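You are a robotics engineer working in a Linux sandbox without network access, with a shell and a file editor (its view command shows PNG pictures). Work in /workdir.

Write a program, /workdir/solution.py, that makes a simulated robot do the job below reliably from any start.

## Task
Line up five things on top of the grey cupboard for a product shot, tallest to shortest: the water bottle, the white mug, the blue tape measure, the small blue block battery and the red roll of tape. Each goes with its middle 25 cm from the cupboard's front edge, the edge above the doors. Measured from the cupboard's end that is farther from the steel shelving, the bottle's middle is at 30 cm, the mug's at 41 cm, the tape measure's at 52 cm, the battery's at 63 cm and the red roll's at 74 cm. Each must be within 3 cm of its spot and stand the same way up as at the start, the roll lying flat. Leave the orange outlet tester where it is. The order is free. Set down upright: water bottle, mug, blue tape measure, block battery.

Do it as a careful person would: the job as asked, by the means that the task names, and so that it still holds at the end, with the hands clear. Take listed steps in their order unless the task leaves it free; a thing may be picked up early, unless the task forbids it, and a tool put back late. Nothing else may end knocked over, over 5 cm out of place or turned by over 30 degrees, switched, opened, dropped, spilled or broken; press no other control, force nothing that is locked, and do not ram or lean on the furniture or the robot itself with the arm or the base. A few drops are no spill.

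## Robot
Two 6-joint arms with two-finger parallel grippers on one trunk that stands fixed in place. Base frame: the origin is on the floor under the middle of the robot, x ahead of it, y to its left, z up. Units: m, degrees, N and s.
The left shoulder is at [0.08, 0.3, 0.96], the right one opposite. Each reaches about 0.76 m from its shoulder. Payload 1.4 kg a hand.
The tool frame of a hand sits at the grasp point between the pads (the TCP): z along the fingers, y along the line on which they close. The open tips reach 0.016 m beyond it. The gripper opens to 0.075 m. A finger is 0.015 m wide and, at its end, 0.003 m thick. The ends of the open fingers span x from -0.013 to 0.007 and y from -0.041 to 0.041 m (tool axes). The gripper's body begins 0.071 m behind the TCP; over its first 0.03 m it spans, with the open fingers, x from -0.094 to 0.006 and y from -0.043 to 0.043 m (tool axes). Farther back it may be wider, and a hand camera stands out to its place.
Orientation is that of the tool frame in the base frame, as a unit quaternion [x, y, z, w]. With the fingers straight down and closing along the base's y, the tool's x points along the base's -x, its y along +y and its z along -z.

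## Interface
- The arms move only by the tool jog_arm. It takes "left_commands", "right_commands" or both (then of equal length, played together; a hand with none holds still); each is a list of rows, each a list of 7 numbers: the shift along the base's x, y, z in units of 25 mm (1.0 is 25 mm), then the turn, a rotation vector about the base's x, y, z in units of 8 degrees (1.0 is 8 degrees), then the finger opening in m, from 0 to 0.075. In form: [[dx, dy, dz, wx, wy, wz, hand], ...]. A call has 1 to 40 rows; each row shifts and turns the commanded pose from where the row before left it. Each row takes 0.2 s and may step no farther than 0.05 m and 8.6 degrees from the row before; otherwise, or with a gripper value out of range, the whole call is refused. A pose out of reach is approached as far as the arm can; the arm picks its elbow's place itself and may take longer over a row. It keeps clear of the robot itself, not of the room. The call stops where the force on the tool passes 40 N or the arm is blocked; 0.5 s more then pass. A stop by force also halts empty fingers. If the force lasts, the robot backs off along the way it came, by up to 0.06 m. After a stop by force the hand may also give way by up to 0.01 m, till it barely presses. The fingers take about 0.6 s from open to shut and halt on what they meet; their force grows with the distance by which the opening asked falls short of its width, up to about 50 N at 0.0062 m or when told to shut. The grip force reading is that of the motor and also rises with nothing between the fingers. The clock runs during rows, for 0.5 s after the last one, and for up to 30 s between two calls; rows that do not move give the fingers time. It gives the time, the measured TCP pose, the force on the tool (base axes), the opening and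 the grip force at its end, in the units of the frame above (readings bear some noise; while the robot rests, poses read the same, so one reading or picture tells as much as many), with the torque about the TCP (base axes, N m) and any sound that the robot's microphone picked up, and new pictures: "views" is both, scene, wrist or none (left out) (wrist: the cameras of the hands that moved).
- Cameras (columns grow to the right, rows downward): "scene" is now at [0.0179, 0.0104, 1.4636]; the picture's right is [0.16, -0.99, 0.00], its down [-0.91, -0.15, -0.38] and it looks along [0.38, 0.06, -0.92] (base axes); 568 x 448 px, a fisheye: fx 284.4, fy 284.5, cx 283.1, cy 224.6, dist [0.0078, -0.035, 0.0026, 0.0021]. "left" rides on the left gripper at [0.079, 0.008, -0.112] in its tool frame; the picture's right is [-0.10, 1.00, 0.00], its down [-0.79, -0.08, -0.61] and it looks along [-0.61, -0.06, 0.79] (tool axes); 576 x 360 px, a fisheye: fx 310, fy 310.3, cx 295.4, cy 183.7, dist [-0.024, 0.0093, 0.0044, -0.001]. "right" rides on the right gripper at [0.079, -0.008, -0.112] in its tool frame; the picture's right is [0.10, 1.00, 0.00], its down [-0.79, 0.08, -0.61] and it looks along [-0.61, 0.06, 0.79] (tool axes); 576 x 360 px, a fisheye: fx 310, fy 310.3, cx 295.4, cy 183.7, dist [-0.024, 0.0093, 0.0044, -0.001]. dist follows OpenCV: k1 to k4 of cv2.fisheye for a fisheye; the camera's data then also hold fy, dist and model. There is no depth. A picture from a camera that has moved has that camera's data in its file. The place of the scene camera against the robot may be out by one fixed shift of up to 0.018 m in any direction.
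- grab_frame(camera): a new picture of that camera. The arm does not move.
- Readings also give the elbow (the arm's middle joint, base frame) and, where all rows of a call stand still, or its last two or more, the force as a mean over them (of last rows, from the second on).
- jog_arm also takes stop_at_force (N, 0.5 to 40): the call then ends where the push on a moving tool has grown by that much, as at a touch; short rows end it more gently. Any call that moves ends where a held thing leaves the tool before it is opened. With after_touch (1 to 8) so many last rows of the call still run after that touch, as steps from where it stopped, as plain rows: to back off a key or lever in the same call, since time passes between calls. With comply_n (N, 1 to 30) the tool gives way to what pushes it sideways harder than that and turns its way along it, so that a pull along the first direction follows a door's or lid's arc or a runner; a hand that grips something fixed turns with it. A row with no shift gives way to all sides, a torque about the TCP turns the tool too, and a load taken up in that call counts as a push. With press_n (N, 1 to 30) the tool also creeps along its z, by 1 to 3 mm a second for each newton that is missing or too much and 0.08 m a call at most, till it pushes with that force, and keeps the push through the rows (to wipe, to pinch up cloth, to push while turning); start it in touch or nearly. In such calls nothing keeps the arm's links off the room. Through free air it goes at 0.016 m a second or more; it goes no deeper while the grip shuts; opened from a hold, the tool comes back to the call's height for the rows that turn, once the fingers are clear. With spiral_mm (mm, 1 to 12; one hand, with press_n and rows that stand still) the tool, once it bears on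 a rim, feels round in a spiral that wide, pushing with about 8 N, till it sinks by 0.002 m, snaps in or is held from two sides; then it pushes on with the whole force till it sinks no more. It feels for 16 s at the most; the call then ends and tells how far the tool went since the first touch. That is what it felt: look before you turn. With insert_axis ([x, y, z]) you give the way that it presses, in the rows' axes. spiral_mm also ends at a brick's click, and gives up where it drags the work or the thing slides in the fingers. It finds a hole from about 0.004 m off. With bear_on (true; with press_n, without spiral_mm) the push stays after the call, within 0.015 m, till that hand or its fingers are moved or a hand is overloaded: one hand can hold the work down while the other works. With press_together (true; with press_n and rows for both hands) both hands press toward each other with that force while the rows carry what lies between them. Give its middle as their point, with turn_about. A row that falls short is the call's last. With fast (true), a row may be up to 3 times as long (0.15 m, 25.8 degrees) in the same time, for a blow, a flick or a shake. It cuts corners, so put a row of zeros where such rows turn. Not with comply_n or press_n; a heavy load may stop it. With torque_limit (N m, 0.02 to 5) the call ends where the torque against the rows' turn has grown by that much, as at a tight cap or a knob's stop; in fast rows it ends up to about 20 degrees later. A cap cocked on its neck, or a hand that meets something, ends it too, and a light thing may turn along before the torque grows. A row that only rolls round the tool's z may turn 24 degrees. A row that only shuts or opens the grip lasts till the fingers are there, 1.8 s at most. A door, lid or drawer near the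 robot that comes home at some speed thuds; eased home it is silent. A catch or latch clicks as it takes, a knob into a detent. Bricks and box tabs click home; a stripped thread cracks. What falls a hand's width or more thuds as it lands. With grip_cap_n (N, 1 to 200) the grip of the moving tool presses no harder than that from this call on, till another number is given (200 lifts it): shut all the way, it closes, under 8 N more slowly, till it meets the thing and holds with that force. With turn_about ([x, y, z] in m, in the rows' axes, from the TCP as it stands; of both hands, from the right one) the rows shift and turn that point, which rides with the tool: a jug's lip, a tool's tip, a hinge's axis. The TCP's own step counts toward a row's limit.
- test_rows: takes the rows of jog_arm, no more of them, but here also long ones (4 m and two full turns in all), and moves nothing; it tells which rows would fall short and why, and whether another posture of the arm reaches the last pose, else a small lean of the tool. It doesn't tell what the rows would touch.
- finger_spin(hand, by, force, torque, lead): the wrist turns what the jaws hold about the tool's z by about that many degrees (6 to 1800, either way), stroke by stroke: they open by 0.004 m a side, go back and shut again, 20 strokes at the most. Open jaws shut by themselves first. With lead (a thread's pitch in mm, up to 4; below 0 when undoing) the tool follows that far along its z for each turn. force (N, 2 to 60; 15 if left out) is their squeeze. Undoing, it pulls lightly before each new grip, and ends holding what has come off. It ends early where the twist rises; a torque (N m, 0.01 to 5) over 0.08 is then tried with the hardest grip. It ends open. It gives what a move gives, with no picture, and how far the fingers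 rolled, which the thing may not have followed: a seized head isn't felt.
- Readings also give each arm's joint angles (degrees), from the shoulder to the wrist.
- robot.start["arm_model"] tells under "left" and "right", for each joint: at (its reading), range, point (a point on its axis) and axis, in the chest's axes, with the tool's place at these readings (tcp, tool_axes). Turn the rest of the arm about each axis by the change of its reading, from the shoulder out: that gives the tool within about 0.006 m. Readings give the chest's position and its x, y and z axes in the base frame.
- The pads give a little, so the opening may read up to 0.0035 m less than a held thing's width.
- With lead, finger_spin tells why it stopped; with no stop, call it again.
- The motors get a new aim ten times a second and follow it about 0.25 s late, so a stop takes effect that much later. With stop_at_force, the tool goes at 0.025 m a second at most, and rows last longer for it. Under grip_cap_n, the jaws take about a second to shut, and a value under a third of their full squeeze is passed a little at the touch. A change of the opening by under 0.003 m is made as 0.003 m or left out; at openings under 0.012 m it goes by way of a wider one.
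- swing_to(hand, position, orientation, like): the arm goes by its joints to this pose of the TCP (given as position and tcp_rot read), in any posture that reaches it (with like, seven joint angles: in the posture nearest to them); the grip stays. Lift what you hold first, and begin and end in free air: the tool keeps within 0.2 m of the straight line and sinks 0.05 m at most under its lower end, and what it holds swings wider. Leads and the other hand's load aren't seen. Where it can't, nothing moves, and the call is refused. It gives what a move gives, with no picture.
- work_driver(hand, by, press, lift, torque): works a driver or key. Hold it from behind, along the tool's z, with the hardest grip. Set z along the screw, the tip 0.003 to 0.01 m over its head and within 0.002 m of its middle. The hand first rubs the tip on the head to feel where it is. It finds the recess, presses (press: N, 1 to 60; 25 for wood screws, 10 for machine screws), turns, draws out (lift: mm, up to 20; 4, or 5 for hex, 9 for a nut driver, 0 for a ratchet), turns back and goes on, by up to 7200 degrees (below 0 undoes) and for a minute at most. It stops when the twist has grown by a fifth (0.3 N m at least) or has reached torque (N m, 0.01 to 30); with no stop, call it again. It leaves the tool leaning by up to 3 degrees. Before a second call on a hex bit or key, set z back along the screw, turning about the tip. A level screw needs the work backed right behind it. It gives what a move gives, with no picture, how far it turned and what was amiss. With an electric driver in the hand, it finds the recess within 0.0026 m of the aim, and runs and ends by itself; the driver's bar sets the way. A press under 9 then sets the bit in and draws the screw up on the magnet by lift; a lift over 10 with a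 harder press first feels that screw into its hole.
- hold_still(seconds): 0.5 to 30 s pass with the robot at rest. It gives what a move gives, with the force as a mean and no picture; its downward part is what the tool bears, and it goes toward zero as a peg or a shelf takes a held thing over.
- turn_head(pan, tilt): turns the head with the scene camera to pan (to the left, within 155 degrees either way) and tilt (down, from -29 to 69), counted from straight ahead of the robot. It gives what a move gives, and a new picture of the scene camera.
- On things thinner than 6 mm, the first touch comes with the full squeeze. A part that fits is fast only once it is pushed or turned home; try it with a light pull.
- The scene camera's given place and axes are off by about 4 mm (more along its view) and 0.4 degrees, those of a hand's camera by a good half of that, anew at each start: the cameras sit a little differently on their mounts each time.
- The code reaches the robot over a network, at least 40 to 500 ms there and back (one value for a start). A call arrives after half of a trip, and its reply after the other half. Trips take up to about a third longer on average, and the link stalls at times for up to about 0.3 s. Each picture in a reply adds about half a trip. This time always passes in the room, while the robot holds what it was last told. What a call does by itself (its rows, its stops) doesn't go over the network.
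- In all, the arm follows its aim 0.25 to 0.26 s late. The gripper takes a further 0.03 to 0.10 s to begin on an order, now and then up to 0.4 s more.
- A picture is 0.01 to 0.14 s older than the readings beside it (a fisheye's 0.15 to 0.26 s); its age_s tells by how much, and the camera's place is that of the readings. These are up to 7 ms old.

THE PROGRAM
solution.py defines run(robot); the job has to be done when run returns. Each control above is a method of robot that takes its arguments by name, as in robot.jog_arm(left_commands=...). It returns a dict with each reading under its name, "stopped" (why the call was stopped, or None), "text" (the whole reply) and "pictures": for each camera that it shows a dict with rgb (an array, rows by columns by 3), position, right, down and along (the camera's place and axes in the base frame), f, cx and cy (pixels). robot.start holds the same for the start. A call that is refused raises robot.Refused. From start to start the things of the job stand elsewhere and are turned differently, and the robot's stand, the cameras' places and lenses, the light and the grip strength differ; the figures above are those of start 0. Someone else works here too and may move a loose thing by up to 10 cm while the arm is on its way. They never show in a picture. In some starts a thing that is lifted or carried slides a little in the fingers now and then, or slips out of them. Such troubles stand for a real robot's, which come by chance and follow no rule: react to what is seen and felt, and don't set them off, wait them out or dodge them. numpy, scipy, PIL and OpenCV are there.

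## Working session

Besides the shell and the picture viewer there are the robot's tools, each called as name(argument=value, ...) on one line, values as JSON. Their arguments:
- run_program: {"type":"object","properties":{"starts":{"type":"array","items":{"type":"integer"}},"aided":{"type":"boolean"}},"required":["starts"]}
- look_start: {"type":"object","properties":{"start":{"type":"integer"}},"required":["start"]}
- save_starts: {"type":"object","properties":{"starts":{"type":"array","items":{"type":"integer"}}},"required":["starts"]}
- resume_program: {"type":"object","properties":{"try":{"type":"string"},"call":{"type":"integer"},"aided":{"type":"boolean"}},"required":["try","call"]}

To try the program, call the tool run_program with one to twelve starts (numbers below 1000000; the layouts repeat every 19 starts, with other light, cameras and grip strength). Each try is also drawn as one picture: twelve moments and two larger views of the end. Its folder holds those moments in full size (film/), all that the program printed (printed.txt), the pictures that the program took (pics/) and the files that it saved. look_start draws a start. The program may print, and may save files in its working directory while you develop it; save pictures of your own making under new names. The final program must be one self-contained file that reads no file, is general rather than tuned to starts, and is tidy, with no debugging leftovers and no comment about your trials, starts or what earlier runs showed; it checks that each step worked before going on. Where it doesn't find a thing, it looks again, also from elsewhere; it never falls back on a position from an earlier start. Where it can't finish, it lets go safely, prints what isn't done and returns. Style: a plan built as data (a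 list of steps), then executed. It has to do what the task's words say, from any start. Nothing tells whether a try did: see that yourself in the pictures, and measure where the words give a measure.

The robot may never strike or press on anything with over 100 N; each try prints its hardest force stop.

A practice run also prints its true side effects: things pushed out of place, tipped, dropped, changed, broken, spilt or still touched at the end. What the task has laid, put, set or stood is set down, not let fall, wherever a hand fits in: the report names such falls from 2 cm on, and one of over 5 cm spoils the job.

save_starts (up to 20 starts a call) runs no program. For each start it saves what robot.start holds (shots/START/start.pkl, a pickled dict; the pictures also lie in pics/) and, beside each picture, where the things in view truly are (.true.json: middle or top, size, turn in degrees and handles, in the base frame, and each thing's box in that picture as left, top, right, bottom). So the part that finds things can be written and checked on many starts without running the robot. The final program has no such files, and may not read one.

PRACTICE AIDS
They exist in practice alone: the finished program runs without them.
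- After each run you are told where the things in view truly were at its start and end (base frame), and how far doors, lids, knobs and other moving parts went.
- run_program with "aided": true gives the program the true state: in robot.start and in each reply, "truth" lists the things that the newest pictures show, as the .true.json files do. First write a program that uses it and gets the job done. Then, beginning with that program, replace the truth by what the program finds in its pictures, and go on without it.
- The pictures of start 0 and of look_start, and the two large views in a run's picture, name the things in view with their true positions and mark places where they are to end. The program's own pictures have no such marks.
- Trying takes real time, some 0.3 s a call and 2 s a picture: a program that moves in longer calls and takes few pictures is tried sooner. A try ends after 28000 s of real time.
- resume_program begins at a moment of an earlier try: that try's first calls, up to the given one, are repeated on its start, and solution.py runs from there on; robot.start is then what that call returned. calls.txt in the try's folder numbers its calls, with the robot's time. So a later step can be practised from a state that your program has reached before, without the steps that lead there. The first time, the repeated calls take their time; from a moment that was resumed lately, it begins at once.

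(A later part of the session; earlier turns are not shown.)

View /workdir/pics/m0.png

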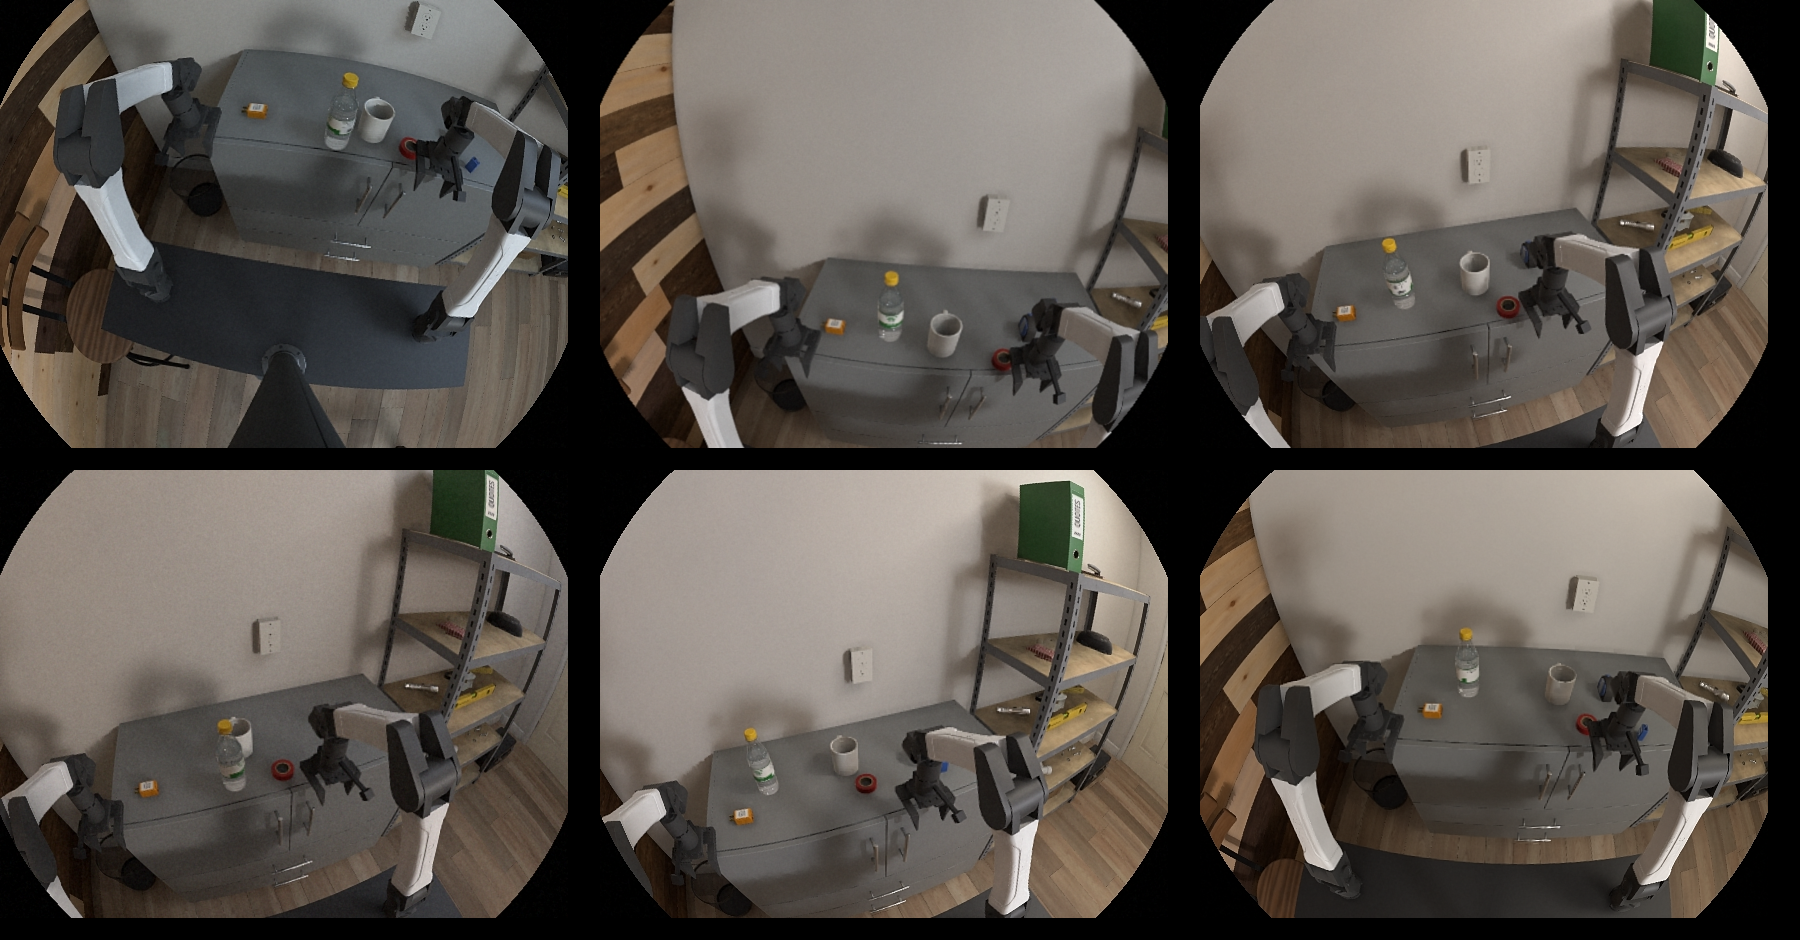

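View /workdir/pics/m6.png

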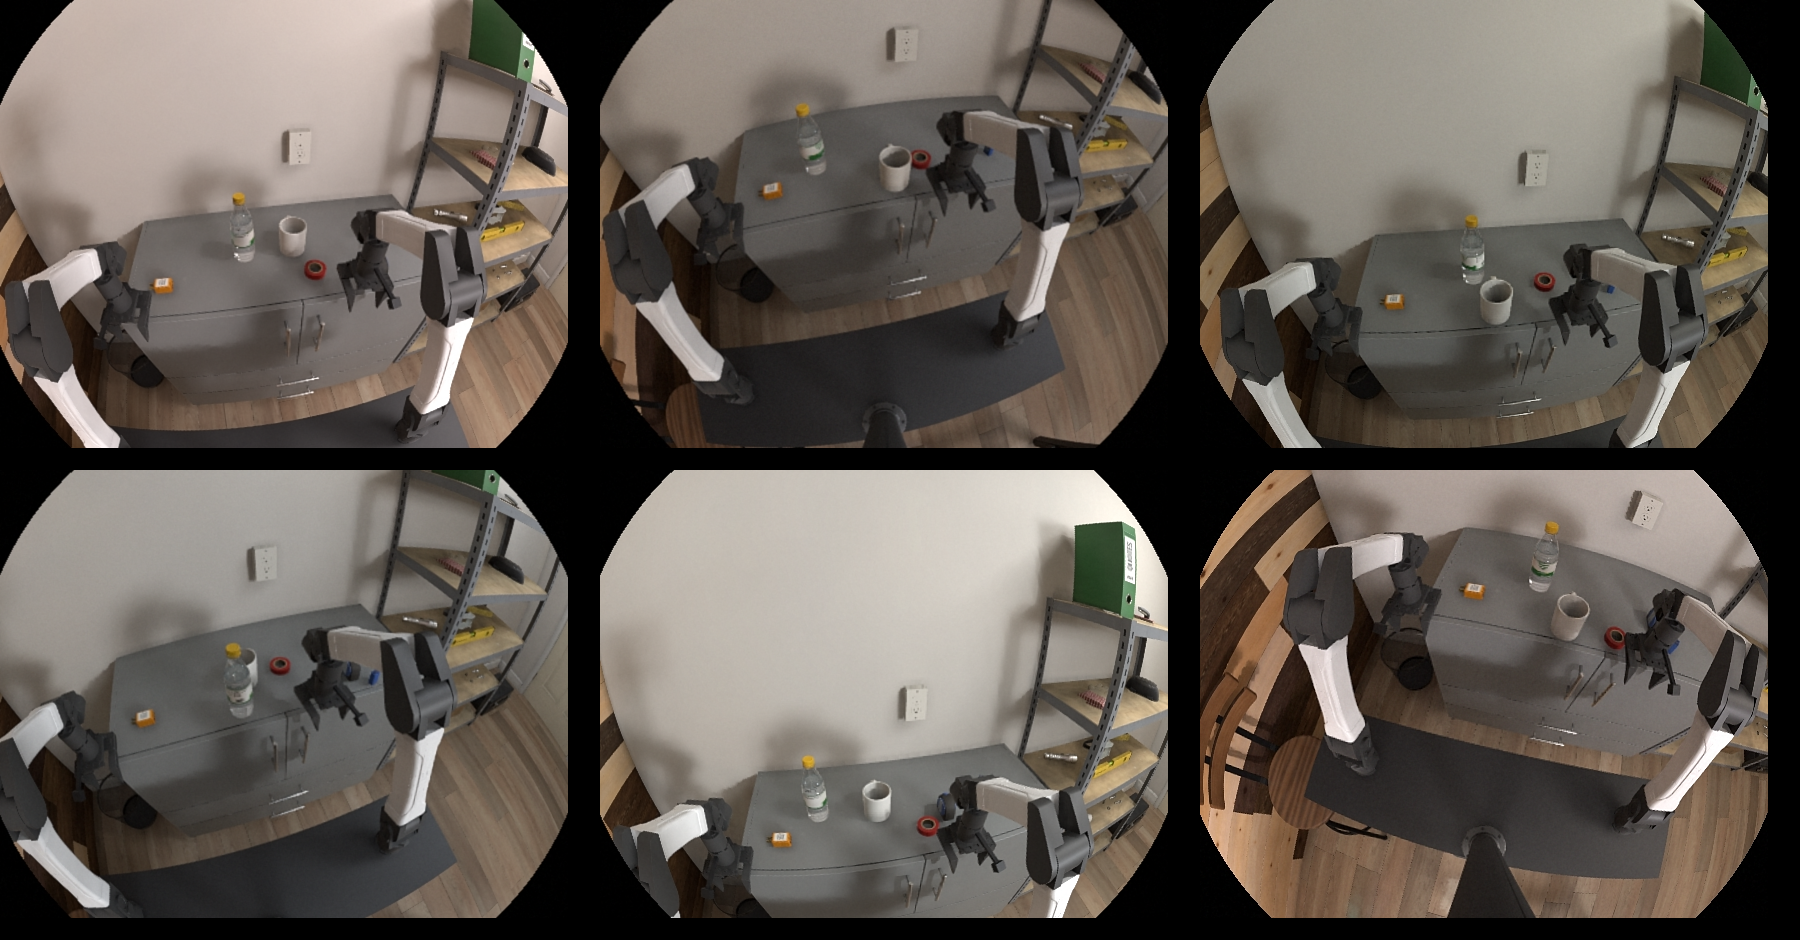

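View /workdir/pics/m12.png

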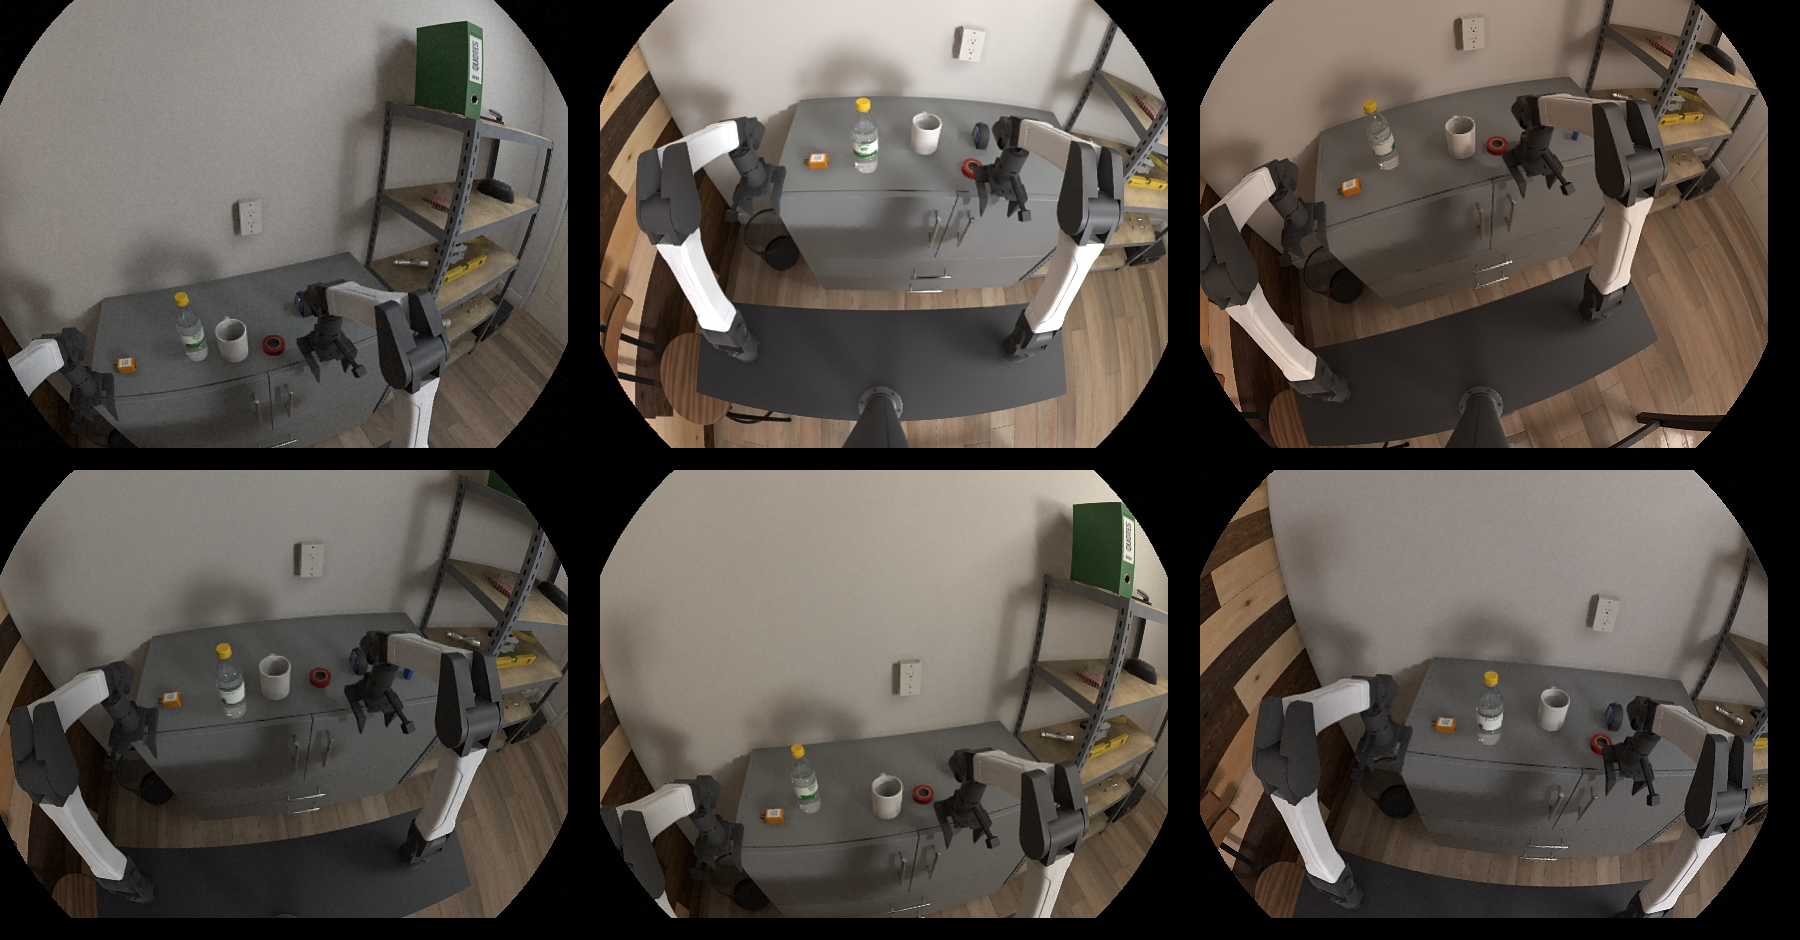

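look_start(start=1)

```text
clock: 0.0
left_position: [0.3969, 0.2984, 0.8851]
left_tcp_rot: [0.004, 1.0, -0.004, 0.0]
left_ft_force: [-1.4, 0.5, 0.4]
left_wrist_torque: [-0.01, 0.0, -0.03]
left_gripper_width: 0.075
left_grip_force: 0.1
left_joint angles: [0.1, 26.7, 0.0, 93.2, 60.0, 89.6, -0.3]
left_elbow: [0.1991, 0.3, 1.196]
right_position: [0.3941, -0.3001, 0.8844]
right_tcp_rot: [-0.001, 1.0, 0.003, -0.007]
right_ft_force: [0.1, -0.6, 0.4]
right_wrist_torque: [0.03, 0.02, -0.02]
right_gripper_width: 0.075
right_grip_force: 0.1
right_joint angles: [-0.2, 26.9, 0.0, 93.3, 60.6, 89.6, -0.2]
right_elbow: [0.1989, -0.2999, 1.1962]
chest position: [-0.0001, -0.0, 0.9601]
chest axes: [[1.0, 0.0, 0.0], [0.0, 1.0, 0.0], [0.0, 0.0, 1.0]]
head pan, tilt: [8.0, 29.6]
pictures: runs/002_start1/pics/000_scene.png, runs/002_start1/pics/000_right.png, runs/002_start1/pics/000_left.png
```

View /workdir/runs/002_start1/pics/000_scene.png

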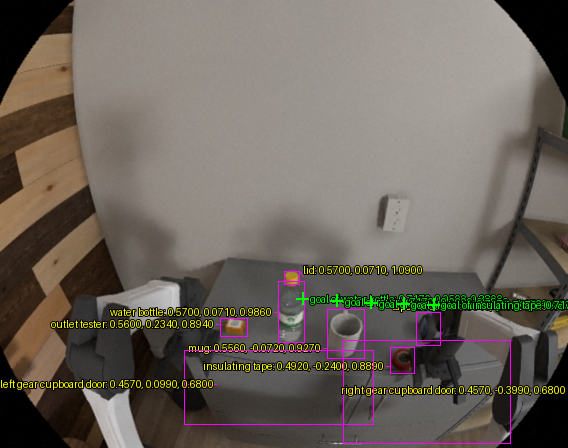

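```bash
cd /workdir; ls -R runs | head; python3 -c "
import json,pickle,glob
for i in range(20):
    s=pickle.load(open(f'shots/{i}/start.pkl','rb'))
    p=s['pictures']
    print(i,p['scene']['f'],p['scene']['cx'],p['scene']['cy'],p['scene']['dist'],p['left']['cx'],p['right']['cx'],p['right']['dist'])
for i in (1,):
  for t in json.load(open(f'shots/{i}/pics/000_scene.true.json'))['things']: print(t)
"
python3 -c "
from PIL import Image
im=Image.open('/workdir/shots/13/pics/000_scene.png').crop((130,70,500,240)).resize((370*4,170*4),Image.LANCZOS); im.save('/workdir/pics/z.png')"
```

```text
runs:
002_start1

runs/002_start1:
pics

runs/002_start1/pics:
000_left.json
000_left.png
000_right.json
0 284.4 283.1 224.6 [ 0.0078 -0.035   0.0026  0.0021] 295.4 295.4 [-0.024   0.0093  0.0044 -0.001 ]
1 284.4 283.1 224.6 [ 0.0078 -0.035   0.0026  0.0021] 295.4 295.4 [-0.024   0.0093  0.0044 -0.001 ]
2 284.4 283.1 224.6 [ 0.0078 -0.035   0.0026  0.0021] 295.4 295.4 [-0.024   0.0093  0.0044 -0.001 ]
3 284.4 283.1 224.6 [ 0.0078 -0.035   0.0026  0.0021] 295.4 295.4 [-0.024   0.0093  0.0044 -0.001 ]
4 284.4 283.1 224.6 [ 0.0078 -0.035   0.0026  0.0021] 295.4 295.4 [-0.024   0.0093  0.0044 -0.001 ]
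5 284.4 283.1 224.6 [ 0.0078 -0.035   0.0026  0.0021] 295.4 295.4 [-0.024   0.0093  0.0044 -0.001 ]
6 284.4 283.1 224.6 [ 0.0078 -0.035   0.0026  0.0021] 295.4 295.4 [-0.024   0.0093  0.0044 -0.001 ]
7 284.4 283.1 224.6 [ 0.0078 -0.035   0.0026  0.0021] 295.4 295.4 [-0.024   0.0093  0.0044 -0.001 ]
8 284.4 283.1 224.6 [ 0.0078 -0.035   0.0026  0.0021] 295.4 295.4 [-0.024   0.0093  0.0044 -0.001 ]
9 284.4 283.1 224.6 [ 0.0078 -0.035   0.0026  0.0021] 295.4 295.4 [-0.024   0.0093  0.0044 -0.001 ]
10 284.4 283.1 224.6 [ 0.0078 -0.035   0.0026  0.0021] 295.4 295.4 [-0.024   0.0093  0.0044 -0.001 ]
11 284.4 283.1 224.6 [ 0.0078 -0.035   0.0026  0.0021] 295.4 295.4 [-0.024   0.0093  0.0044 -0.001 ]
12 284.4 283.1 224.6 [ 0.0078 -0.035   0.0026  0.0021] 295.4 295.4 [-0.024   0.0093  0.0044 -0.001 ]
13 284.4 283.1 224.6 [ 0.0078 -0.035   0.0026  0.0021] 295.4 295.4 [-0.024   0.0093  0.0044 -0.001 ]
14 284.4 283.1 224.6 [ 0.0078 -0.035   0.0026  0.0021] 295.4 295.4 [-0.024   0.0093  0.0044 -0.001 ]
15 284.4 283.1 224.6 [ 0.0078 -0.035   0.0026  0.0021] 295.4 295.4 [-0.024   0.0093  0.0044 -0.001 ]
16 284.4 283.1 224.6 [ 0.0078 -0.035   0.0026  0.0021] 295.4 295.4 [-0.024   0.0093  0.0044 -0.001 ]
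17 284.4 283.1 224.6 [ 0.0078 -0.035   0.0026  0.0021] 295.4 295.4 [-0.024   0.0093  0.0044 -0.001 ]
18 284.4 283.1 224.6 [ 0.0078 -0.035   0.0026  0.0021] 295.4 295.4 [-0.024   0.0093  0.0044 -0.001 ]
19 284.4 283.1 224.6 [ 0.0078 -0.035   0.0026  0.0021] 295.4 295.4 [-0.024   0.0093  0.0044 -0.001 ]
{'name': 'water bottle', 'centre': [0.57, 0.071, 0.986], 'size': [0.064, 0.064, 0.213], 'yaw': -78.0, 'tilt': 0, 'foot_top_z': [0.88, 1.093], 'box': [278, 281, 304, 342]}
{'name': 'gear cupboard top', 'top': [0.683, -0.15, 0.88], 'size': [0.99, 0.42], 'yaw': -90.0}
{'name': 'mug', 'centre': [0.556, -0.072, 0.927], 'size': [0.116, 0.078, 0.095], 'yaw': 0.0, 'tilt': 0, 'foot_top_z': [0.88, 0.975], 'handles': [[0.61, -0.072, 0.935]], 'box': [327, 309, 364, 358]}
{'name': 'tape measure', 'centre': [0.591, -0.328, 0.913], 'size': [0.072, 0.032, 0.067], 'yaw': 0.0, 'tilt': 1, 'foot_top_z': [0.88, 0.947], 'box': [416, 312, 440, 345]}
{'name': 'block battery', 'centre': [0.69, -0.445, 0.904], 'size': [0.026, 0.018, 0.048], 'yaw': -35.0, 'tilt': 0, 'foot_top_z': [0.88, 0.928]}
{'name': 'insulating tape', 'centre': [0.492, -0.24, 0.889], 'size': [0.062, 0.062, 0.019], 'yaw': -180.0, 'tilt': 0, 'foot_top_z': [0.88, 0.899], 'box': [390, 347, 414, 373]}
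{'name': 'outlet tester', 'centre': [0.56, 0.234, 0.894], 'size': [0.036, 0.028, 0.071], 'yaw': 0.0, 'tilt': 90, 'foot_top_z': [0.88, 0.908], 'box': [220, 318, 247, 336]}
{'name': 'right gear cupboard door', 'centre': [0.457, -0.399, 0.68], 'handles': [[0.41, -0.196, 0.75]], 'moves': 'turns', 'axis': [0.0, 0.0, 1.0], 'pivot': [0.448, -0.648, 0.68], 'now': 0.0, 'shut_open': [0.0, 108.0], 'box': [343, 340, 510, 443]}
{'name': 'left gear cupboard door', 'centre': [0.457, 0.099, 0.68], 'handles': [[0.41, -0.104, 0.75]], 'moves': 'turns', 'axis': [0.0, 0.0, -1.0], 'pivot': [0.448, 0.348, 0.68], 'now': 0.0, 'shut_open': [0.0, 108.0], 'box': [184, 350, 373, 424]}
{'name': 'lid', 'centre': [0.57, 0.071, 1.09], 'size': [0.032, 0.032, 0.013], 'yaw': -78.0, 'tilt': 0, 'foot_top_z': [1.083, 1.096], 'box': [284, 271, 299, 284]}
```

View /workdir/pics/z.png

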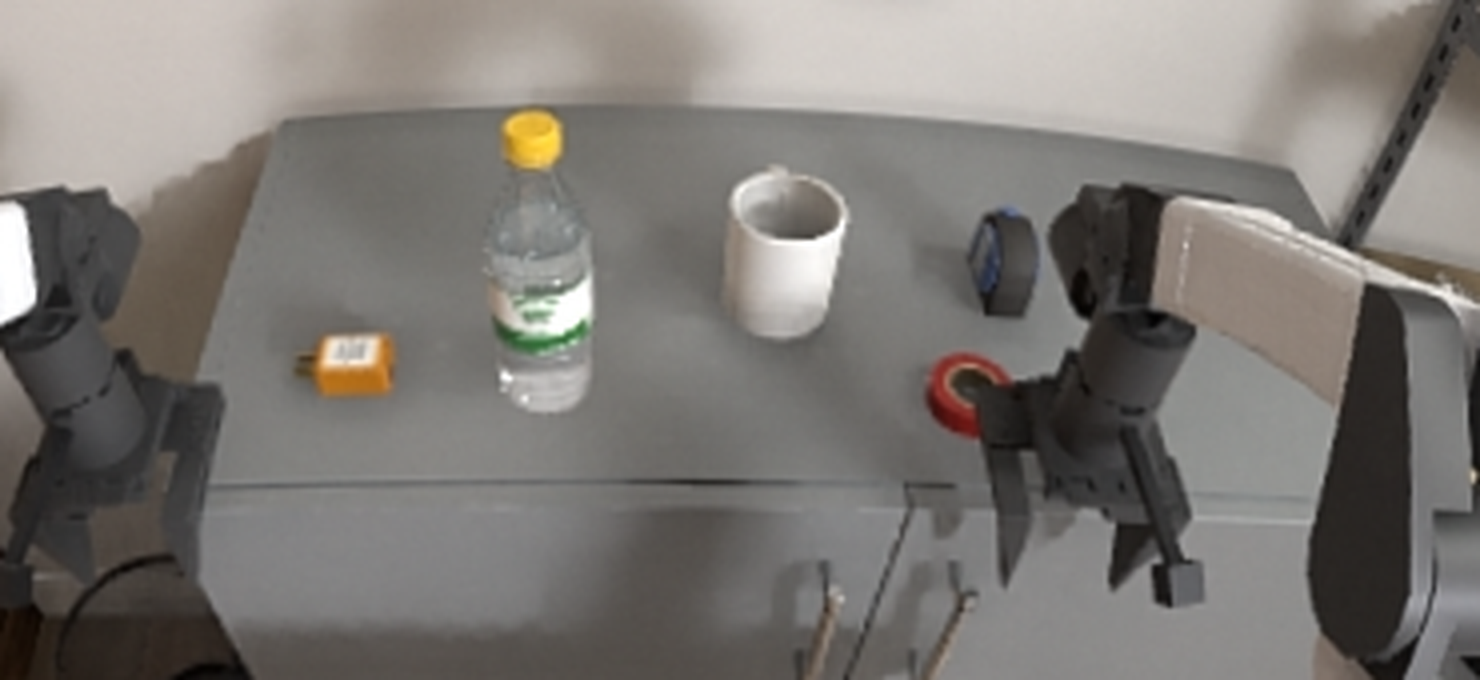

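```bash
mkdir -p /workdir/dev; cd /workdir/dev; cat > kin0.py <<'EOF'
import pickle, numpy as np
from scipy.spatial.transform import Rotation as Rot
np.set_printoptions(precision=4, suppress=True, linewidth=150)
for i in range(0,6):
    s=pickle.load(open(f'/workdir/shots/{i}/start.pkl','rb'))
    for h in ('left','right'):
        m=s['arm_model'][h]
        P=np.array(m['point']);A=np.array(m['axis']);T=np.array(m['tool_axes']);tcp=np.array(m['tcp'])
        up=np.linalg.norm(P[3]-P[1]);fo=np.linalg.norm(P[4]-P[3])
        z=T[2]; x=T[0]
        # wrist centre
        a=np.linalg.lstsq(np.c_[A[5],-A[6]],P[6]-P[5],rcond=None)[0]
        W=P[5]+a[0]*A[5]; W2=P[6]+a[1]*A[6]
        u=P[3]-P[1]; f=P[4]-P[3]; l=W-P[4]
        ang=lambda v:np.degrees(np.arctan2(v[0],v[2]))
        print(i,h,round(up,4),round(fo,4),round(np.linalg.norm(W-P[4]),4),np.linalg.norm(W-W2).round(4),T@(tcp-W), 'offs',round(ang(u)-m['at'][1],2),round(ang(f)-ang(u)-m['at'][3],2),round((ang(l)-ang(f))%360-m['at'][4],2), T@A[6])
        p=s['pictures'][h]; R=Rot.from_quat(s[h+'_tcp_rot']).as_matrix()
        print('    cam',R.T@(p['position']-s[h+'_position']),R.T@p['right'],R.T@p['down'],R.T@p['along'])
L1,L2,L3,LT,LX=0.264,0.2523,0.0738,0.1667,0.044
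for z in (0.897,0.91,0.925,0.96,0.98,1.0,1.07,1.09,1.11):
    out=[]
    for th in (-10,0,10,20,25,30,35,40,45,50,60):
        t=np.radians(th); dx=(L3+LT)*np.cos(t)-LX*np.sin(t); dz=(L3+LT)*np.sin(t)+LX*np.cos(t)
        out.append(0.02+dx+np.sqrt((L1+L2)**2-(z+dz-0.96)**2))
    print(z,np.round(out,3))
EOF
python3 kin0.py
```

```text
0 left 0.264 0.2522 0.074 0.0 [ 0.0441 -0.0001  0.1663] offs 0.0 -13.77 13.74 [ 0.     -0.     -1.0001]
    cam [ 0.0806  0.0083 -0.1128] [-0.0991  0.9951  0.0004] [-0.7885 -0.0782 -0.6099] [-0.6069 -0.0607  0.7924]
0 right 0.264 0.2522 0.074 0.0 [ 0.044  -0.      0.1663] offs -0.0 -13.76 13.78 [-0. -0.  1.]
    cam [ 0.08   -0.0073 -0.1118] [0.097  0.9953 0.0006] [-0.7889  0.0772 -0.6097] [-0.6067  0.0587  0.7927]
1 left 0.2639 0.2523 0.074 0.0001 [0.044  0.     0.1663] offs -0.01 -13.76 13.81 [-0.     -0.     -1.0001]
    cam [ 0.0787  0.0083 -0.1128] [-0.0994  0.995  -0.0022] [-0.786  -0.0799 -0.613 ] [-0.6101 -0.0592  0.79  ]
1 right 0.264 0.2522 0.074 0.0 [0.0441 0.     0.1663] offs 0.01 -13.76 13.72 [-0.  0.  1.]
    cam [ 0.0792 -0.0078 -0.1118] [ 0.0953  0.9954 -0.0016] [-0.7863  0.0744 -0.6133] [-0.6104  0.0596  0.7899]
2 left 0.264 0.2522 0.074 0.0 [0.044  0.     0.1663] offs -0.01 -13.76 13.76 [-0.     -0.0001 -1.0001]
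    cam [ 0.0788  0.0066 -0.1125] [-0.0986  0.9951  0.0021] [-0.789  -0.0769 -0.6095] [-0.6065 -0.0618  0.7927]
2 right 0.264 0.2522 0.0741 0.0001 [ 0.044  -0.      0.1662] offs 0.01 -13.78 13.8 [ 0.     -0.      1.0001]
    cam [ 0.0797 -0.0084 -0.1118] [0.0964 0.9954 0.0012] [-0.7881  0.077  -0.6108] [-0.608   0.0579  0.7918]
3 left 0.264 0.2523 0.0739 0.0 [ 0.044  -0.      0.1663] offs -0.01 -13.75 13.74 [-0.      0.     -0.9999]
    cam [ 0.0792  0.0074 -0.1119] [-0.0951  0.9954 -0.0006] [-0.7872 -0.0757 -0.6121] [-0.6094 -0.0578  0.7908]
3 right 0.264 0.2522 0.074 0.0 [ 0.044  -0.0001  0.1664] offs 0.01 -13.78 13.82 [-0.      0.      1.0001]
    cam [ 0.0794 -0.0078 -0.1119] [ 0.0974  0.9953 -0.    ] [-0.7866  0.0769 -0.6127] [-0.6098  0.0598  0.7904]
4 left 0.264 0.2523 0.074 0.0 [0.0441 0.0001 0.1662] offs -0.01 -13.75 13.74 [ 0.     -0.     -0.9999]
    cam [ 0.0804  0.0085 -0.1127] [-0.0962  0.9954 -0.0022] [-0.7875 -0.0774 -0.6116] [-0.6089 -0.0571  0.7912]
4 right 0.264 0.2523 0.074 0.0 [0.0441 0.     0.1663] offs -0.0 -13.75 13.76 [-0.     -0.      1.0001]
    cam [ 0.0796 -0.0073 -0.1117] [ 0.0981  0.9952 -0.0031] [-0.7881  0.0757 -0.6109] [-0.6077  0.0624  0.7917]
5 left 0.264 0.2522 0.0739 0.0 [0.044  0.0001 0.1663] offs 0.01 -13.76 13.78 [ 0.     -0.0001 -0.9999]
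    cam [ 0.0797  0.0066 -0.1126] [-0.0968  0.9953 -0.0001] [-0.7863 -0.0766 -0.613 ] [-0.61   -0.0591  0.7902]
5 right 0.264 0.2522 0.074 0.0 [ 0.044  -0.      0.1663] offs -0.01 -13.74 13.69 [ 0.0001 -0.      1.0001]
    cam [ 0.0801 -0.0085 -0.1119] [ 0.098   0.9952 -0.0003] [-0.7867  0.0772 -0.6124] [-0.6095  0.0602  0.7905]
0.897 [0.777 0.776 0.765 0.744 0.73  0.714 0.696 0.677 0.656 0.635 0.591]
0.91 [0.779 0.777 0.764 0.742 0.727 0.711 0.693 0.673 0.653 0.631 0.586]
0.925 [0.78  0.777 0.763 0.74  0.725 0.708 0.689 0.669 0.648 0.626 0.58 ]
0.96 [0.781 0.775 0.758 0.732 0.716 0.698 0.678 0.657 0.634 0.611 0.564]
0.98 [0.78  0.773 0.755 0.727 0.71  0.691 0.67  0.648 0.625 0.602 0.554]
1.0 [0.779 0.77  0.75  0.721 0.703 0.683 0.662 0.639 0.615 0.591 0.542]
1.07 [0.769 0.753 0.727 0.691 0.67  0.647 0.623 0.597 0.571 0.544 0.49 ]
1.09 [0.764 0.747 0.719 0.681 0.659 0.635 0.609 0.582 0.555 0.527 0.472]
1.11 [0.758 0.739 0.709 0.669 0.645 0.62  0.594 0.566 0.537 0.509 0.451]
```

```bash
cd /workdir/dev; cat > base.py <<'EOF'
import numpy as np, pickle, cv2, time
from scipy.spatial.transform import Rotation as Rot
np.set_printoptions(precision=4, suppress=True, linewidth=170)
SIDE={'left':1,'right':-1}
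L1,L2,L3,LT,LX=0.264,0.2522,0.074,0.1663,0.044
DOWN=np.diag([-1.,1,-1])
def Ry(d): return Rot.from_euler('y',d,degrees=True).as_matrix()
def Rz(d): return Rot.from_euler('z',d,degrees=True).as_matrix()
def Rx(d): return Rot.from_euler('x',d,degrees=True).as_matrix()
def tool(yaw,pitch,roll=0): return Rz(yaw)@Ry(pitch-90)@DOWN@Rz(roll)
def ypr(R):
    z=R[:,2]; yaw=np.degrees(np.arctan2(z[1],z[0])); pitch=np.degrees(np.arcsin(-z[2]))
    D=tool(yaw,pitch).T@R
    return np.array([yaw,pitch,np.degrees(np.arctan2(D[1,0],D[0,0]))])
def ik(h,p,R):
    s=SIDE[h]; B=np.array([0.06,0.3*s,0.96])
    W=p-LT*R[:,2]-LX*R[:,0]-B
    a=np.arctan2(W[1],W[0]); Rl=Rz(-np.degrees(a))@R; z=Rl[:,2]
    r=np.hypot(W[0],W[1])-0.02; t=np.arctan2(z[0],z[2])%(2*np.pi)
    j=np.array([r-L3*np.sin(t),W[2]-L3*np.cos(t)]); d=np.linalg.norm(j)
    c=np.clip((d*d-L1*L1-L2*L2)/(2*L1*L2),-1,1); e=np.arccos(c)
    u=np.arctan2(j[0],j[1])-np.arctan2(L2*np.sin(e),L1+L2*np.cos(e))
    b=np.arcsin(z[1]); 
    D=(Ry(np.degrees(t)-180)@Rx(np.degrees(b))@DOWN).T@Rl
    q=np.degrees([-s*a,u,e,t-u-e,s*b,-s*np.arctan2(D[1,0],D[0,0])])+[0,0,13.76,-13.76,90,0]
    return q,L1+L2-d
def fk(h,q):
    s=SIDE[h]; B=np.array([0.06,0.3*s,0.96]); q=np.array(q,float)-[0,0,13.76,-13.76,90,0]
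    Z=Rz(-s*q[0]); ez=np.array([0,0,1.])
    S=B+Z@[0.02,0,0]; E=S+Z@Ry(q[1])@ez*L1; J=E+Z@Ry(q[1]+q[2])@ez*L2; W=J+Z@Ry(q[1]+q[2]+q[3])@ez*L3
    R=Z@Ry(q[1]+q[2]+q[3]-180)@Rx(s*q[4])@DOWN@Rz(-s*q[5])
    return W+LT*R[:,2]+LX*R[:,0],R,(S,E,J,W)
def project(cam,P):
    d=np.asarray(P,float)-cam['position']; x=d@cam['right'];y=d@cam['down'];z=d@cam['along']
    r=np.hypot(x,y)+1e-12; t=np.arctan2(r,z); k=cam['dist']; t2=t*t
    td=t*(1+t2*(k[0]+t2*(k[1]+t2*(k[2]+t2*k[3]))))
    return np.stack([cam['cx']+cam['f']*td*x/r,cam['cy']+cam['fy']*td*y/r],-1)
def rays(cam,uv):
    uv=np.asarray(uv,float); x=(uv[...,0]-cam['cx'])/cam['f']; y=(uv[...,1]-cam['cy'])/cam['fy']
    td=np.hypot(x,y)+1e-12; t=td.copy(); k=cam['dist']
    for _ in range(12):
        t2=t*t; t=td/(1+t2*(k[0]+t2*(k[1]+t2*(k[2]+t2*k[3]))))
    s=np.sin(t)/td
    return (x*s)[...,None]*cam['right']+(y*s)[...,None]*cam['down']+np.cos(t)[...,None]*cam['along']
def onplane(cam,uv,z):
    d=rays(cam,uv); return cam['position']+d*((z-cam['position'][2])/d[...,2])[...,None]
class Rig:
    def __init__(s,robot):
        s.r=robot; s.last=robot.start; s.log=[('start',robot.start)]
        s.cmd={h:s.pose(h) for h in SIDE}; s.open={h:0.075 for h in SIDE}
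    def pose(s,h): return np.array(s.last[h+'_position']),Rot.from_quat(s.last[h+'_tcp_rot']).as_matrix()
    def call(s,tag,name,**k):
        r=getattr(s.r,name)(**k); s.log.append((tag,r))
        if 'left_position' in r or 'right_position' in r: s.last={**s.last,**r}
        return r
    def go(s,tag,h,p,R,w=None,step=0.03,ang=6,still=0,**k):
        p=np.array(p,float); p0,R0=s.cmd[h]; w=s.open[h] if w is None else w; s.open[h]=w
        dp=p-p0; dr=Rot.from_matrix(R@R0.T).as_rotvec(degrees=True)
        n=int(max(1,np.ceil(np.linalg.norm(dp)/step),np.ceil(np.linalg.norm(dr)/ang)))
        rows=[[*map(float,dp/n/0.025),*map(float,dr/n/8),w]]*n+[[0,0,0,0,0,0,w]]*still
        r=s.call(tag,'jog_arm',**{h+'_commands':rows},**k); s.cmd[h]=(p,R)
        q,Q=s.pose(h)
        print(tag,h,'t',r['clock'],'cmd',p,ypr(R).round(1),'err',((q-p)*1000).round(1),(ypr(Q)-ypr(R)).round(1),'F',r[h+'_ft_force'],'w',r[h+'_gripper_width'],r[h+'_grip_force'],'q',r[h+'_joint angles'],'slack %.3f'%ik(h,p,R)[1],r['stopped'])
        return r
    def save(s): pickle.dump(s.log,open('log.pkl','wb'))
EOF
cat > t.py <<'EOF'
from base import *
for i in range(3):
    s=pickle.load(open(f'/workdir/shots/{i}/start.pkl','rb'))
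    for h in SIDE:
        p=np.array(s[h+'_position']);R=Rot.from_quat(s[h+'_tcp_rot']).as_matrix()
        q,sl=ik(h,p,R); print(q.round(1),s[h+'_joint angles'],fk(h,q)[0]-p)
R=tool(20,30,10);p=np.array([.6,-.2,1.0]);q,_=ik('right',p,R);print(q,fk('right',q)[0],ypr(fk('right',q)[1]))
for p,y,t in [((0.33,-0.3,1.0),0,80),((0.3,-0.42,1.0),-25,60),((0.3,-0.42,1.05),-25,40),((0.36,-0.45,1.0),-25,40),((0.38,-0.3,1.0),0,35),((0.38,-0.3,0.95),0,35),((0.38,-0.3,1.08),0,0)]:
    q,sl=ik('right',np.array(p),tool(y,t)); print(p,y,t,q.round(0),np.array(fk('right',q)[2]).round(2).tolist())
EOF
python3 t.py
cat > e1.py <<'EOF'
def run(robot):
    g=Rig(robot)
    try:
        r=g.go('up','right',[0.36,-0.3,0.98],tool(0,80)); print(r['text'])
        g.go('park','right',[0.30,-0.43,1.0],tool(-28,45))
        g.go('up','left',[0.36,0.3,0.98],tool(0,80))
        g.go('park','left',[0.30,0.43,1.0],tool(28,45))
        r=g.call('head','turn_head',pan=-15,tilt=45); print(r['text'])
        g.go('a','right',[0.38,-0.3,0.97],tool(0,35),views='both')
        g.go('a','right',[0.38,-0.3,0.97],tool(0,35),views='none')
        g.go('a','right',[0.38,-0.3,1.02],tool(0,50),views='both')
        g.go('a','right',[0.38,-0.3,1.15],tool(0,0),views='both')
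        g.go('a','right',[0.35,-0.05,1.2],tool(45,0),views='both')
        g.go('a','right',[0.35,-0.05,1.2],tool(45,0,-90),views='both')
        g.go('a','right',[0.35,-0.05,1.2],tool(45,0,90),views='both',w=0.0)
        g.go('a','right',[0.38,-0.3,1.15],tool(0,0),w=0.075)
        for x in (0.5,0.6,0.7,0.74,0.76,0.775,0.8,0.7,0.6):
            g.go('reach','right',[x,-0.3,1.12],tool(0,0))
        print(robot.test_rows(right_commands=[[8,0,0,0,0,0,0.075]])['text'])
    finally:
        g.save()
EOF
cat base.py e1.py > ../solution.py
```

```text
[-0.2 26.3 92.1 61.3 89.7 -0.3] [-0.2, 26.4, 0.0, 92.0, 61.4, 89.6, -0.3] [ 0. -0. -0.]
[-0.3 26.8 93.3 59.7 89.5 -0.3] [-0.3, 26.8, 0.0, 93.2, 59.8, 89.6, -0.3] [0. 0. 0.]
[ 0.1 26.7 93.2 60.  89.5 -0.4] [0.1, 26.7, 0.0, 93.2, 60.0, 89.6, -0.3] [0. 0. 0.]
[-0.2 26.9 93.3 60.6 89.7 -0.3] [-0.2, 26.9, 0.0, 93.3, 60.6, 89.6, -0.2] [-0.  0. -0.]
[ 0.3 26.5 93.2 59.8 89.7 -0.2] [0.3, 26.6, 0.0, 93.1, 59.9, 89.6, -0.2] [-0. -0.  0.]
[-0.2 26.8 93.4 59.8 90.5 -0.3] [-0.2, 26.7, 0.0, 93.4, 59.8, 90.5, -0.3] [0. 0. 0.]
[ 6.7973 22.047  92.2855  6.3365 78.5919  3.3099] [ 0.6 -0.2  1. ] [20. 30. 10.]
(0.33, -0.3, 1.0) 0 80 [ 0.  0. 99. 71. 90.  0.] [[0.08, -0.3, 0.96], [0.08, -0.3, 1.22], [0.33, -0.3, 1.24], [0.34, -0.3, 1.17]]
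(0.3, -0.42, 1.0) -25 60 [-27. -19. 118.  51.  89.  -2.] [[0.08, -0.31, 0.96], [0.0, -0.27, 1.21], [0.23, -0.38, 1.23], [0.26, -0.4, 1.17]]
(0.3, -0.42, 1.05) -25 40 [-27. -35. 125.  41.  88.  -2.] [[0.08, -0.31, 0.96], [-0.06, -0.24, 1.18], [0.16, -0.35, 1.24], [0.21, -0.38, 1.19]]
(0.36, -0.45, 1.0) -25 40 [-27. -20. 129.  22.  88.  -1.] [[0.08, -0.31, 0.96], [-0.0, -0.27, 1.21], [0.22, -0.38, 1.19], [0.27, -0.41, 1.14]]
(0.38, -0.3, 1.0) 0 35 [  0. -28. 136.  17.  90.   0.] [[0.08, -0.3, 0.96], [-0.04, -0.3, 1.19], [0.21, -0.3, 1.17], [0.27, -0.3, 1.13]]
(0.38, -0.3, 0.95) 0 35 [  0. -25. 146.   4.  90.   0.] [[0.08, -0.3, 0.96], [-0.03, -0.3, 1.2], [0.21, -0.3, 1.12], [0.27, -0.3, 1.08]]
(0.38, -0.3, 1.08) 0 0 [  0. -47. 154. -18.  90.   0.] [[0.08, -0.3, 0.96], [-0.11, -0.3, 1.14], [0.14, -0.3, 1.12], [0.21, -0.3, 1.12]]
```

run_program(starts=[0], aided=true)

```text
start 0: the program ran to its end; ended at 48 s after 23 calls; force stops 0; side effects: none; picture: runs/003_start0/film.png
truly, at the start (base frame, m): water bottle middle [0.499, -0.047, 0.986], turned -160.0 degrees; gear cupboard top top [0.683, -0.2, 0.88], turned -90.0 degrees; mug middle [0.569, -0.141, 0.927], turned 0.0 degrees; tape measure middle [0.586, -0.414, 0.913], turned 0.0 degrees; block battery middle [0.505, -0.449, 0.904], turned 43.0 degrees; insulating tape middle [0.518, -0.252, 0.889], turned -7.0 degrees; outlet tester middle [0.56, 0.184, 0.894], turned 0.0 degrees; right gear cupboard door middle [0.457, -0.449, 0.68], turned to 0.0 degrees (shut 0.0, open 108.0); left gear cupboard door middle [0.457, 0.049, 0.68], turned to 0.0 degrees (shut 0.0, open 108.0); lid middle [0.499, -0.047, 1.09], turned -160.0 degrees
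truly, at the end (base frame, m): water bottle middle [0.499, -0.047, 0.986], turned -160.0 degrees; gear cupboard top top [0.683, -0.2, 0.88], turned -90.0 degrees; mug middle [0.569, -0.141, 0.927], turned 0.0 degrees; tape measure middle [0.586, -0.414, 0.913], turned 0.0 degrees; block battery middle [0.505, -0.449, 0.904], turned 43.0 degrees; insulating tape middle [0.518, -0.252, 0.889], turned -7.0 degrees; lid middle [0.499, -0.047, 1.09], turned -160.0 degrees; outlet tester middle [0.56, 0.184, 0.894], turned 0.0 degrees
truly, parts that move: right gear cupboard door turns from 0 (shut) to 108 (open) degrees: 0 at the start, 0 to 0 on the way, 0 at the end; left gear cupboard door turns from 0 (shut) to 108 (open) degrees: 0 at the start, 0 to 0 on the way, 0 at the end
1.3, -0.7, 1.3] w 0.075 0.1 q [0.6, -45.1, 0.0, 137.4, -1.8, 90.8, -0.1] slack 0.275 None
a right t 19.8 cmd [ 0.35 -0.05  1.2 ] [45.  0.  0.] err [ 0.  -1.1 -4.3] [-0.7  0.4  0.3] F [-1.8, -2.0, -3.9] w 0.075 0.0 q [37.8, -28.2, 0.0, 120.8, -2.1, 83.4, 0.2] slack 0.207 None
a right t 23.8 cmd [ 0.35 -0.05  1.2 ] [ 45.   0. -90.] err [1.6 1.3 1.1] [ 0.2 -0.2  0.3] F [1.7, 1.3, 2.5] w 0.075 0.0 q [49.0, -29.0, 0.0, 130.6, -11.8, 93.8, -89.7] slack 0.247 None
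a right t 30.8 cmd [ 0.35 -0.05  1.2 ] [45.  0. 90.] err [-1.3  0.7  1.9] [ 0.  -0.1 -0.4] F [-0.5, 1.2, 3.1] w 0.0 37.5 q [26.8, -26.9, 0.0, 129.3, -12.5, 71.6, 89.6] slack 0.242 None
a right t 35.3 cmd [ 0.38 -0.3   1.15] [0. 0. 0.] err [0.4 3.6 2.8] [0.3 0.2 0. ] F [-0.7, 2.7, 0.3] w 0.075 0.0 q [0.9, -45.0, 0.0, 137.1, -1.8, 90.5, 0.0] slack 0.275 None
reach right t 37.1 cmd [ 0.5  -0.3   1.12] [0. 0. 0.] err [-1.   2.4 -1.8] [0.2 0.5 0. ] F [-5.3, 0.6, -1.8] w 0.075 0.0 q [0.4, -14.9, 0.0, 130.3, -24.9, 90.3, 0.0] slack 0.244 None
reach right t 38.7 cmd [ 0.6  -0.3   1.12] [0. 0. 0.] err [-0.1  1.6  4.5] [ 0.2 -0.5 -0. ] F [-8.1, 1.0, -2.5] w 0.075 0.1 q [0.2, 7.2, 0.0, 109.3, -27.0, 90.1, 0.0] slack 0.170 None
reach right t 40.2 cmd [ 0.7  -0.3   1.12] [0. 0. 0.] err [-1.4  1.6  5.4] [ 0.2 -0.6 -0. ] F [-11.3, 0.5, -2.9] w 0.075 0.1 q [0.1, 28.7, 0.0, 80.7, -20.0, 90.1, 0.0] slack 0.085 None
reach right t 41.4 cmd [ 0.74 -0.3   1.12] [0. 0. 0.] err [-1.3  1.8  6.4] [ 0.1 -0.8 -0.1] F [-10.7, 1.3, -4.3] w 0.075 0.1 q [0.2, 38.8, 0.0, 64.6, -14.2, 90.1, 0.0] slack 0.050 None
reach right t 42.4 cmd [ 0.76 -0.3   1.12] [0. 0. 0.] err [-1.3  1.6  6.9] [ 0.2 -0.6 -0. ] F [-12.1, 0.0, -4.0] w 0.075 0.1 q [0.2, 44.9, 0.0, 54.0, -9.6, 90.1, 0.0] slack 0.031 None
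reach right t 43.4 cmd [ 0.775 -0.3    1.12 ] [0. 0. 0.] err [-1.3  2.1  7.1] [ 0.2 -0.6 -0. ] F [-15.5, -0.4, -3.5] w 0.075 0.1 q [0.2, 50.7, 0.0, 43.7, -5.1, 90.1, 0.0] slack 0.018 None
reach right t 44.3 cmd [ 0.8  -0.3   1.12] [0. 0. 0.] err [-7.9  1.5 12.9] [ 0.2 -1.5 -0. ] F [-6.2, 0.3, -0.2] w 0.075 0.2 q [0.1, 63.6, 0.0, 18.4, 6.5, 90.1, 0.0] slack -0.005 None
reach right t 45.9 cmd [ 0.7  -0.3   1.12] [0. 0. 0.] err [ -0.4   1.9 -12. ] [0.2 1.7 0. ] F [10.0, 0.7, 1.9] w 0.075 0.0 q [0.2, 29.6, 0.0, 81.2, -19.1, 90.1, 0.0] slack 0.085 None
reach right t 47.4 cmd [ 0.6  -0.3   1.12] [0. 0. 0.] err [-1.9  2.9 -1.3] [ 0.1  0.6 -0.1] F [5.4, 0.7, 1.8] w 0.075 0.1 q [0.4, 7.1, 0.0, 109.6, -26.1, 90.2, 0.0] slack 0.170 None
every row is in reach
```

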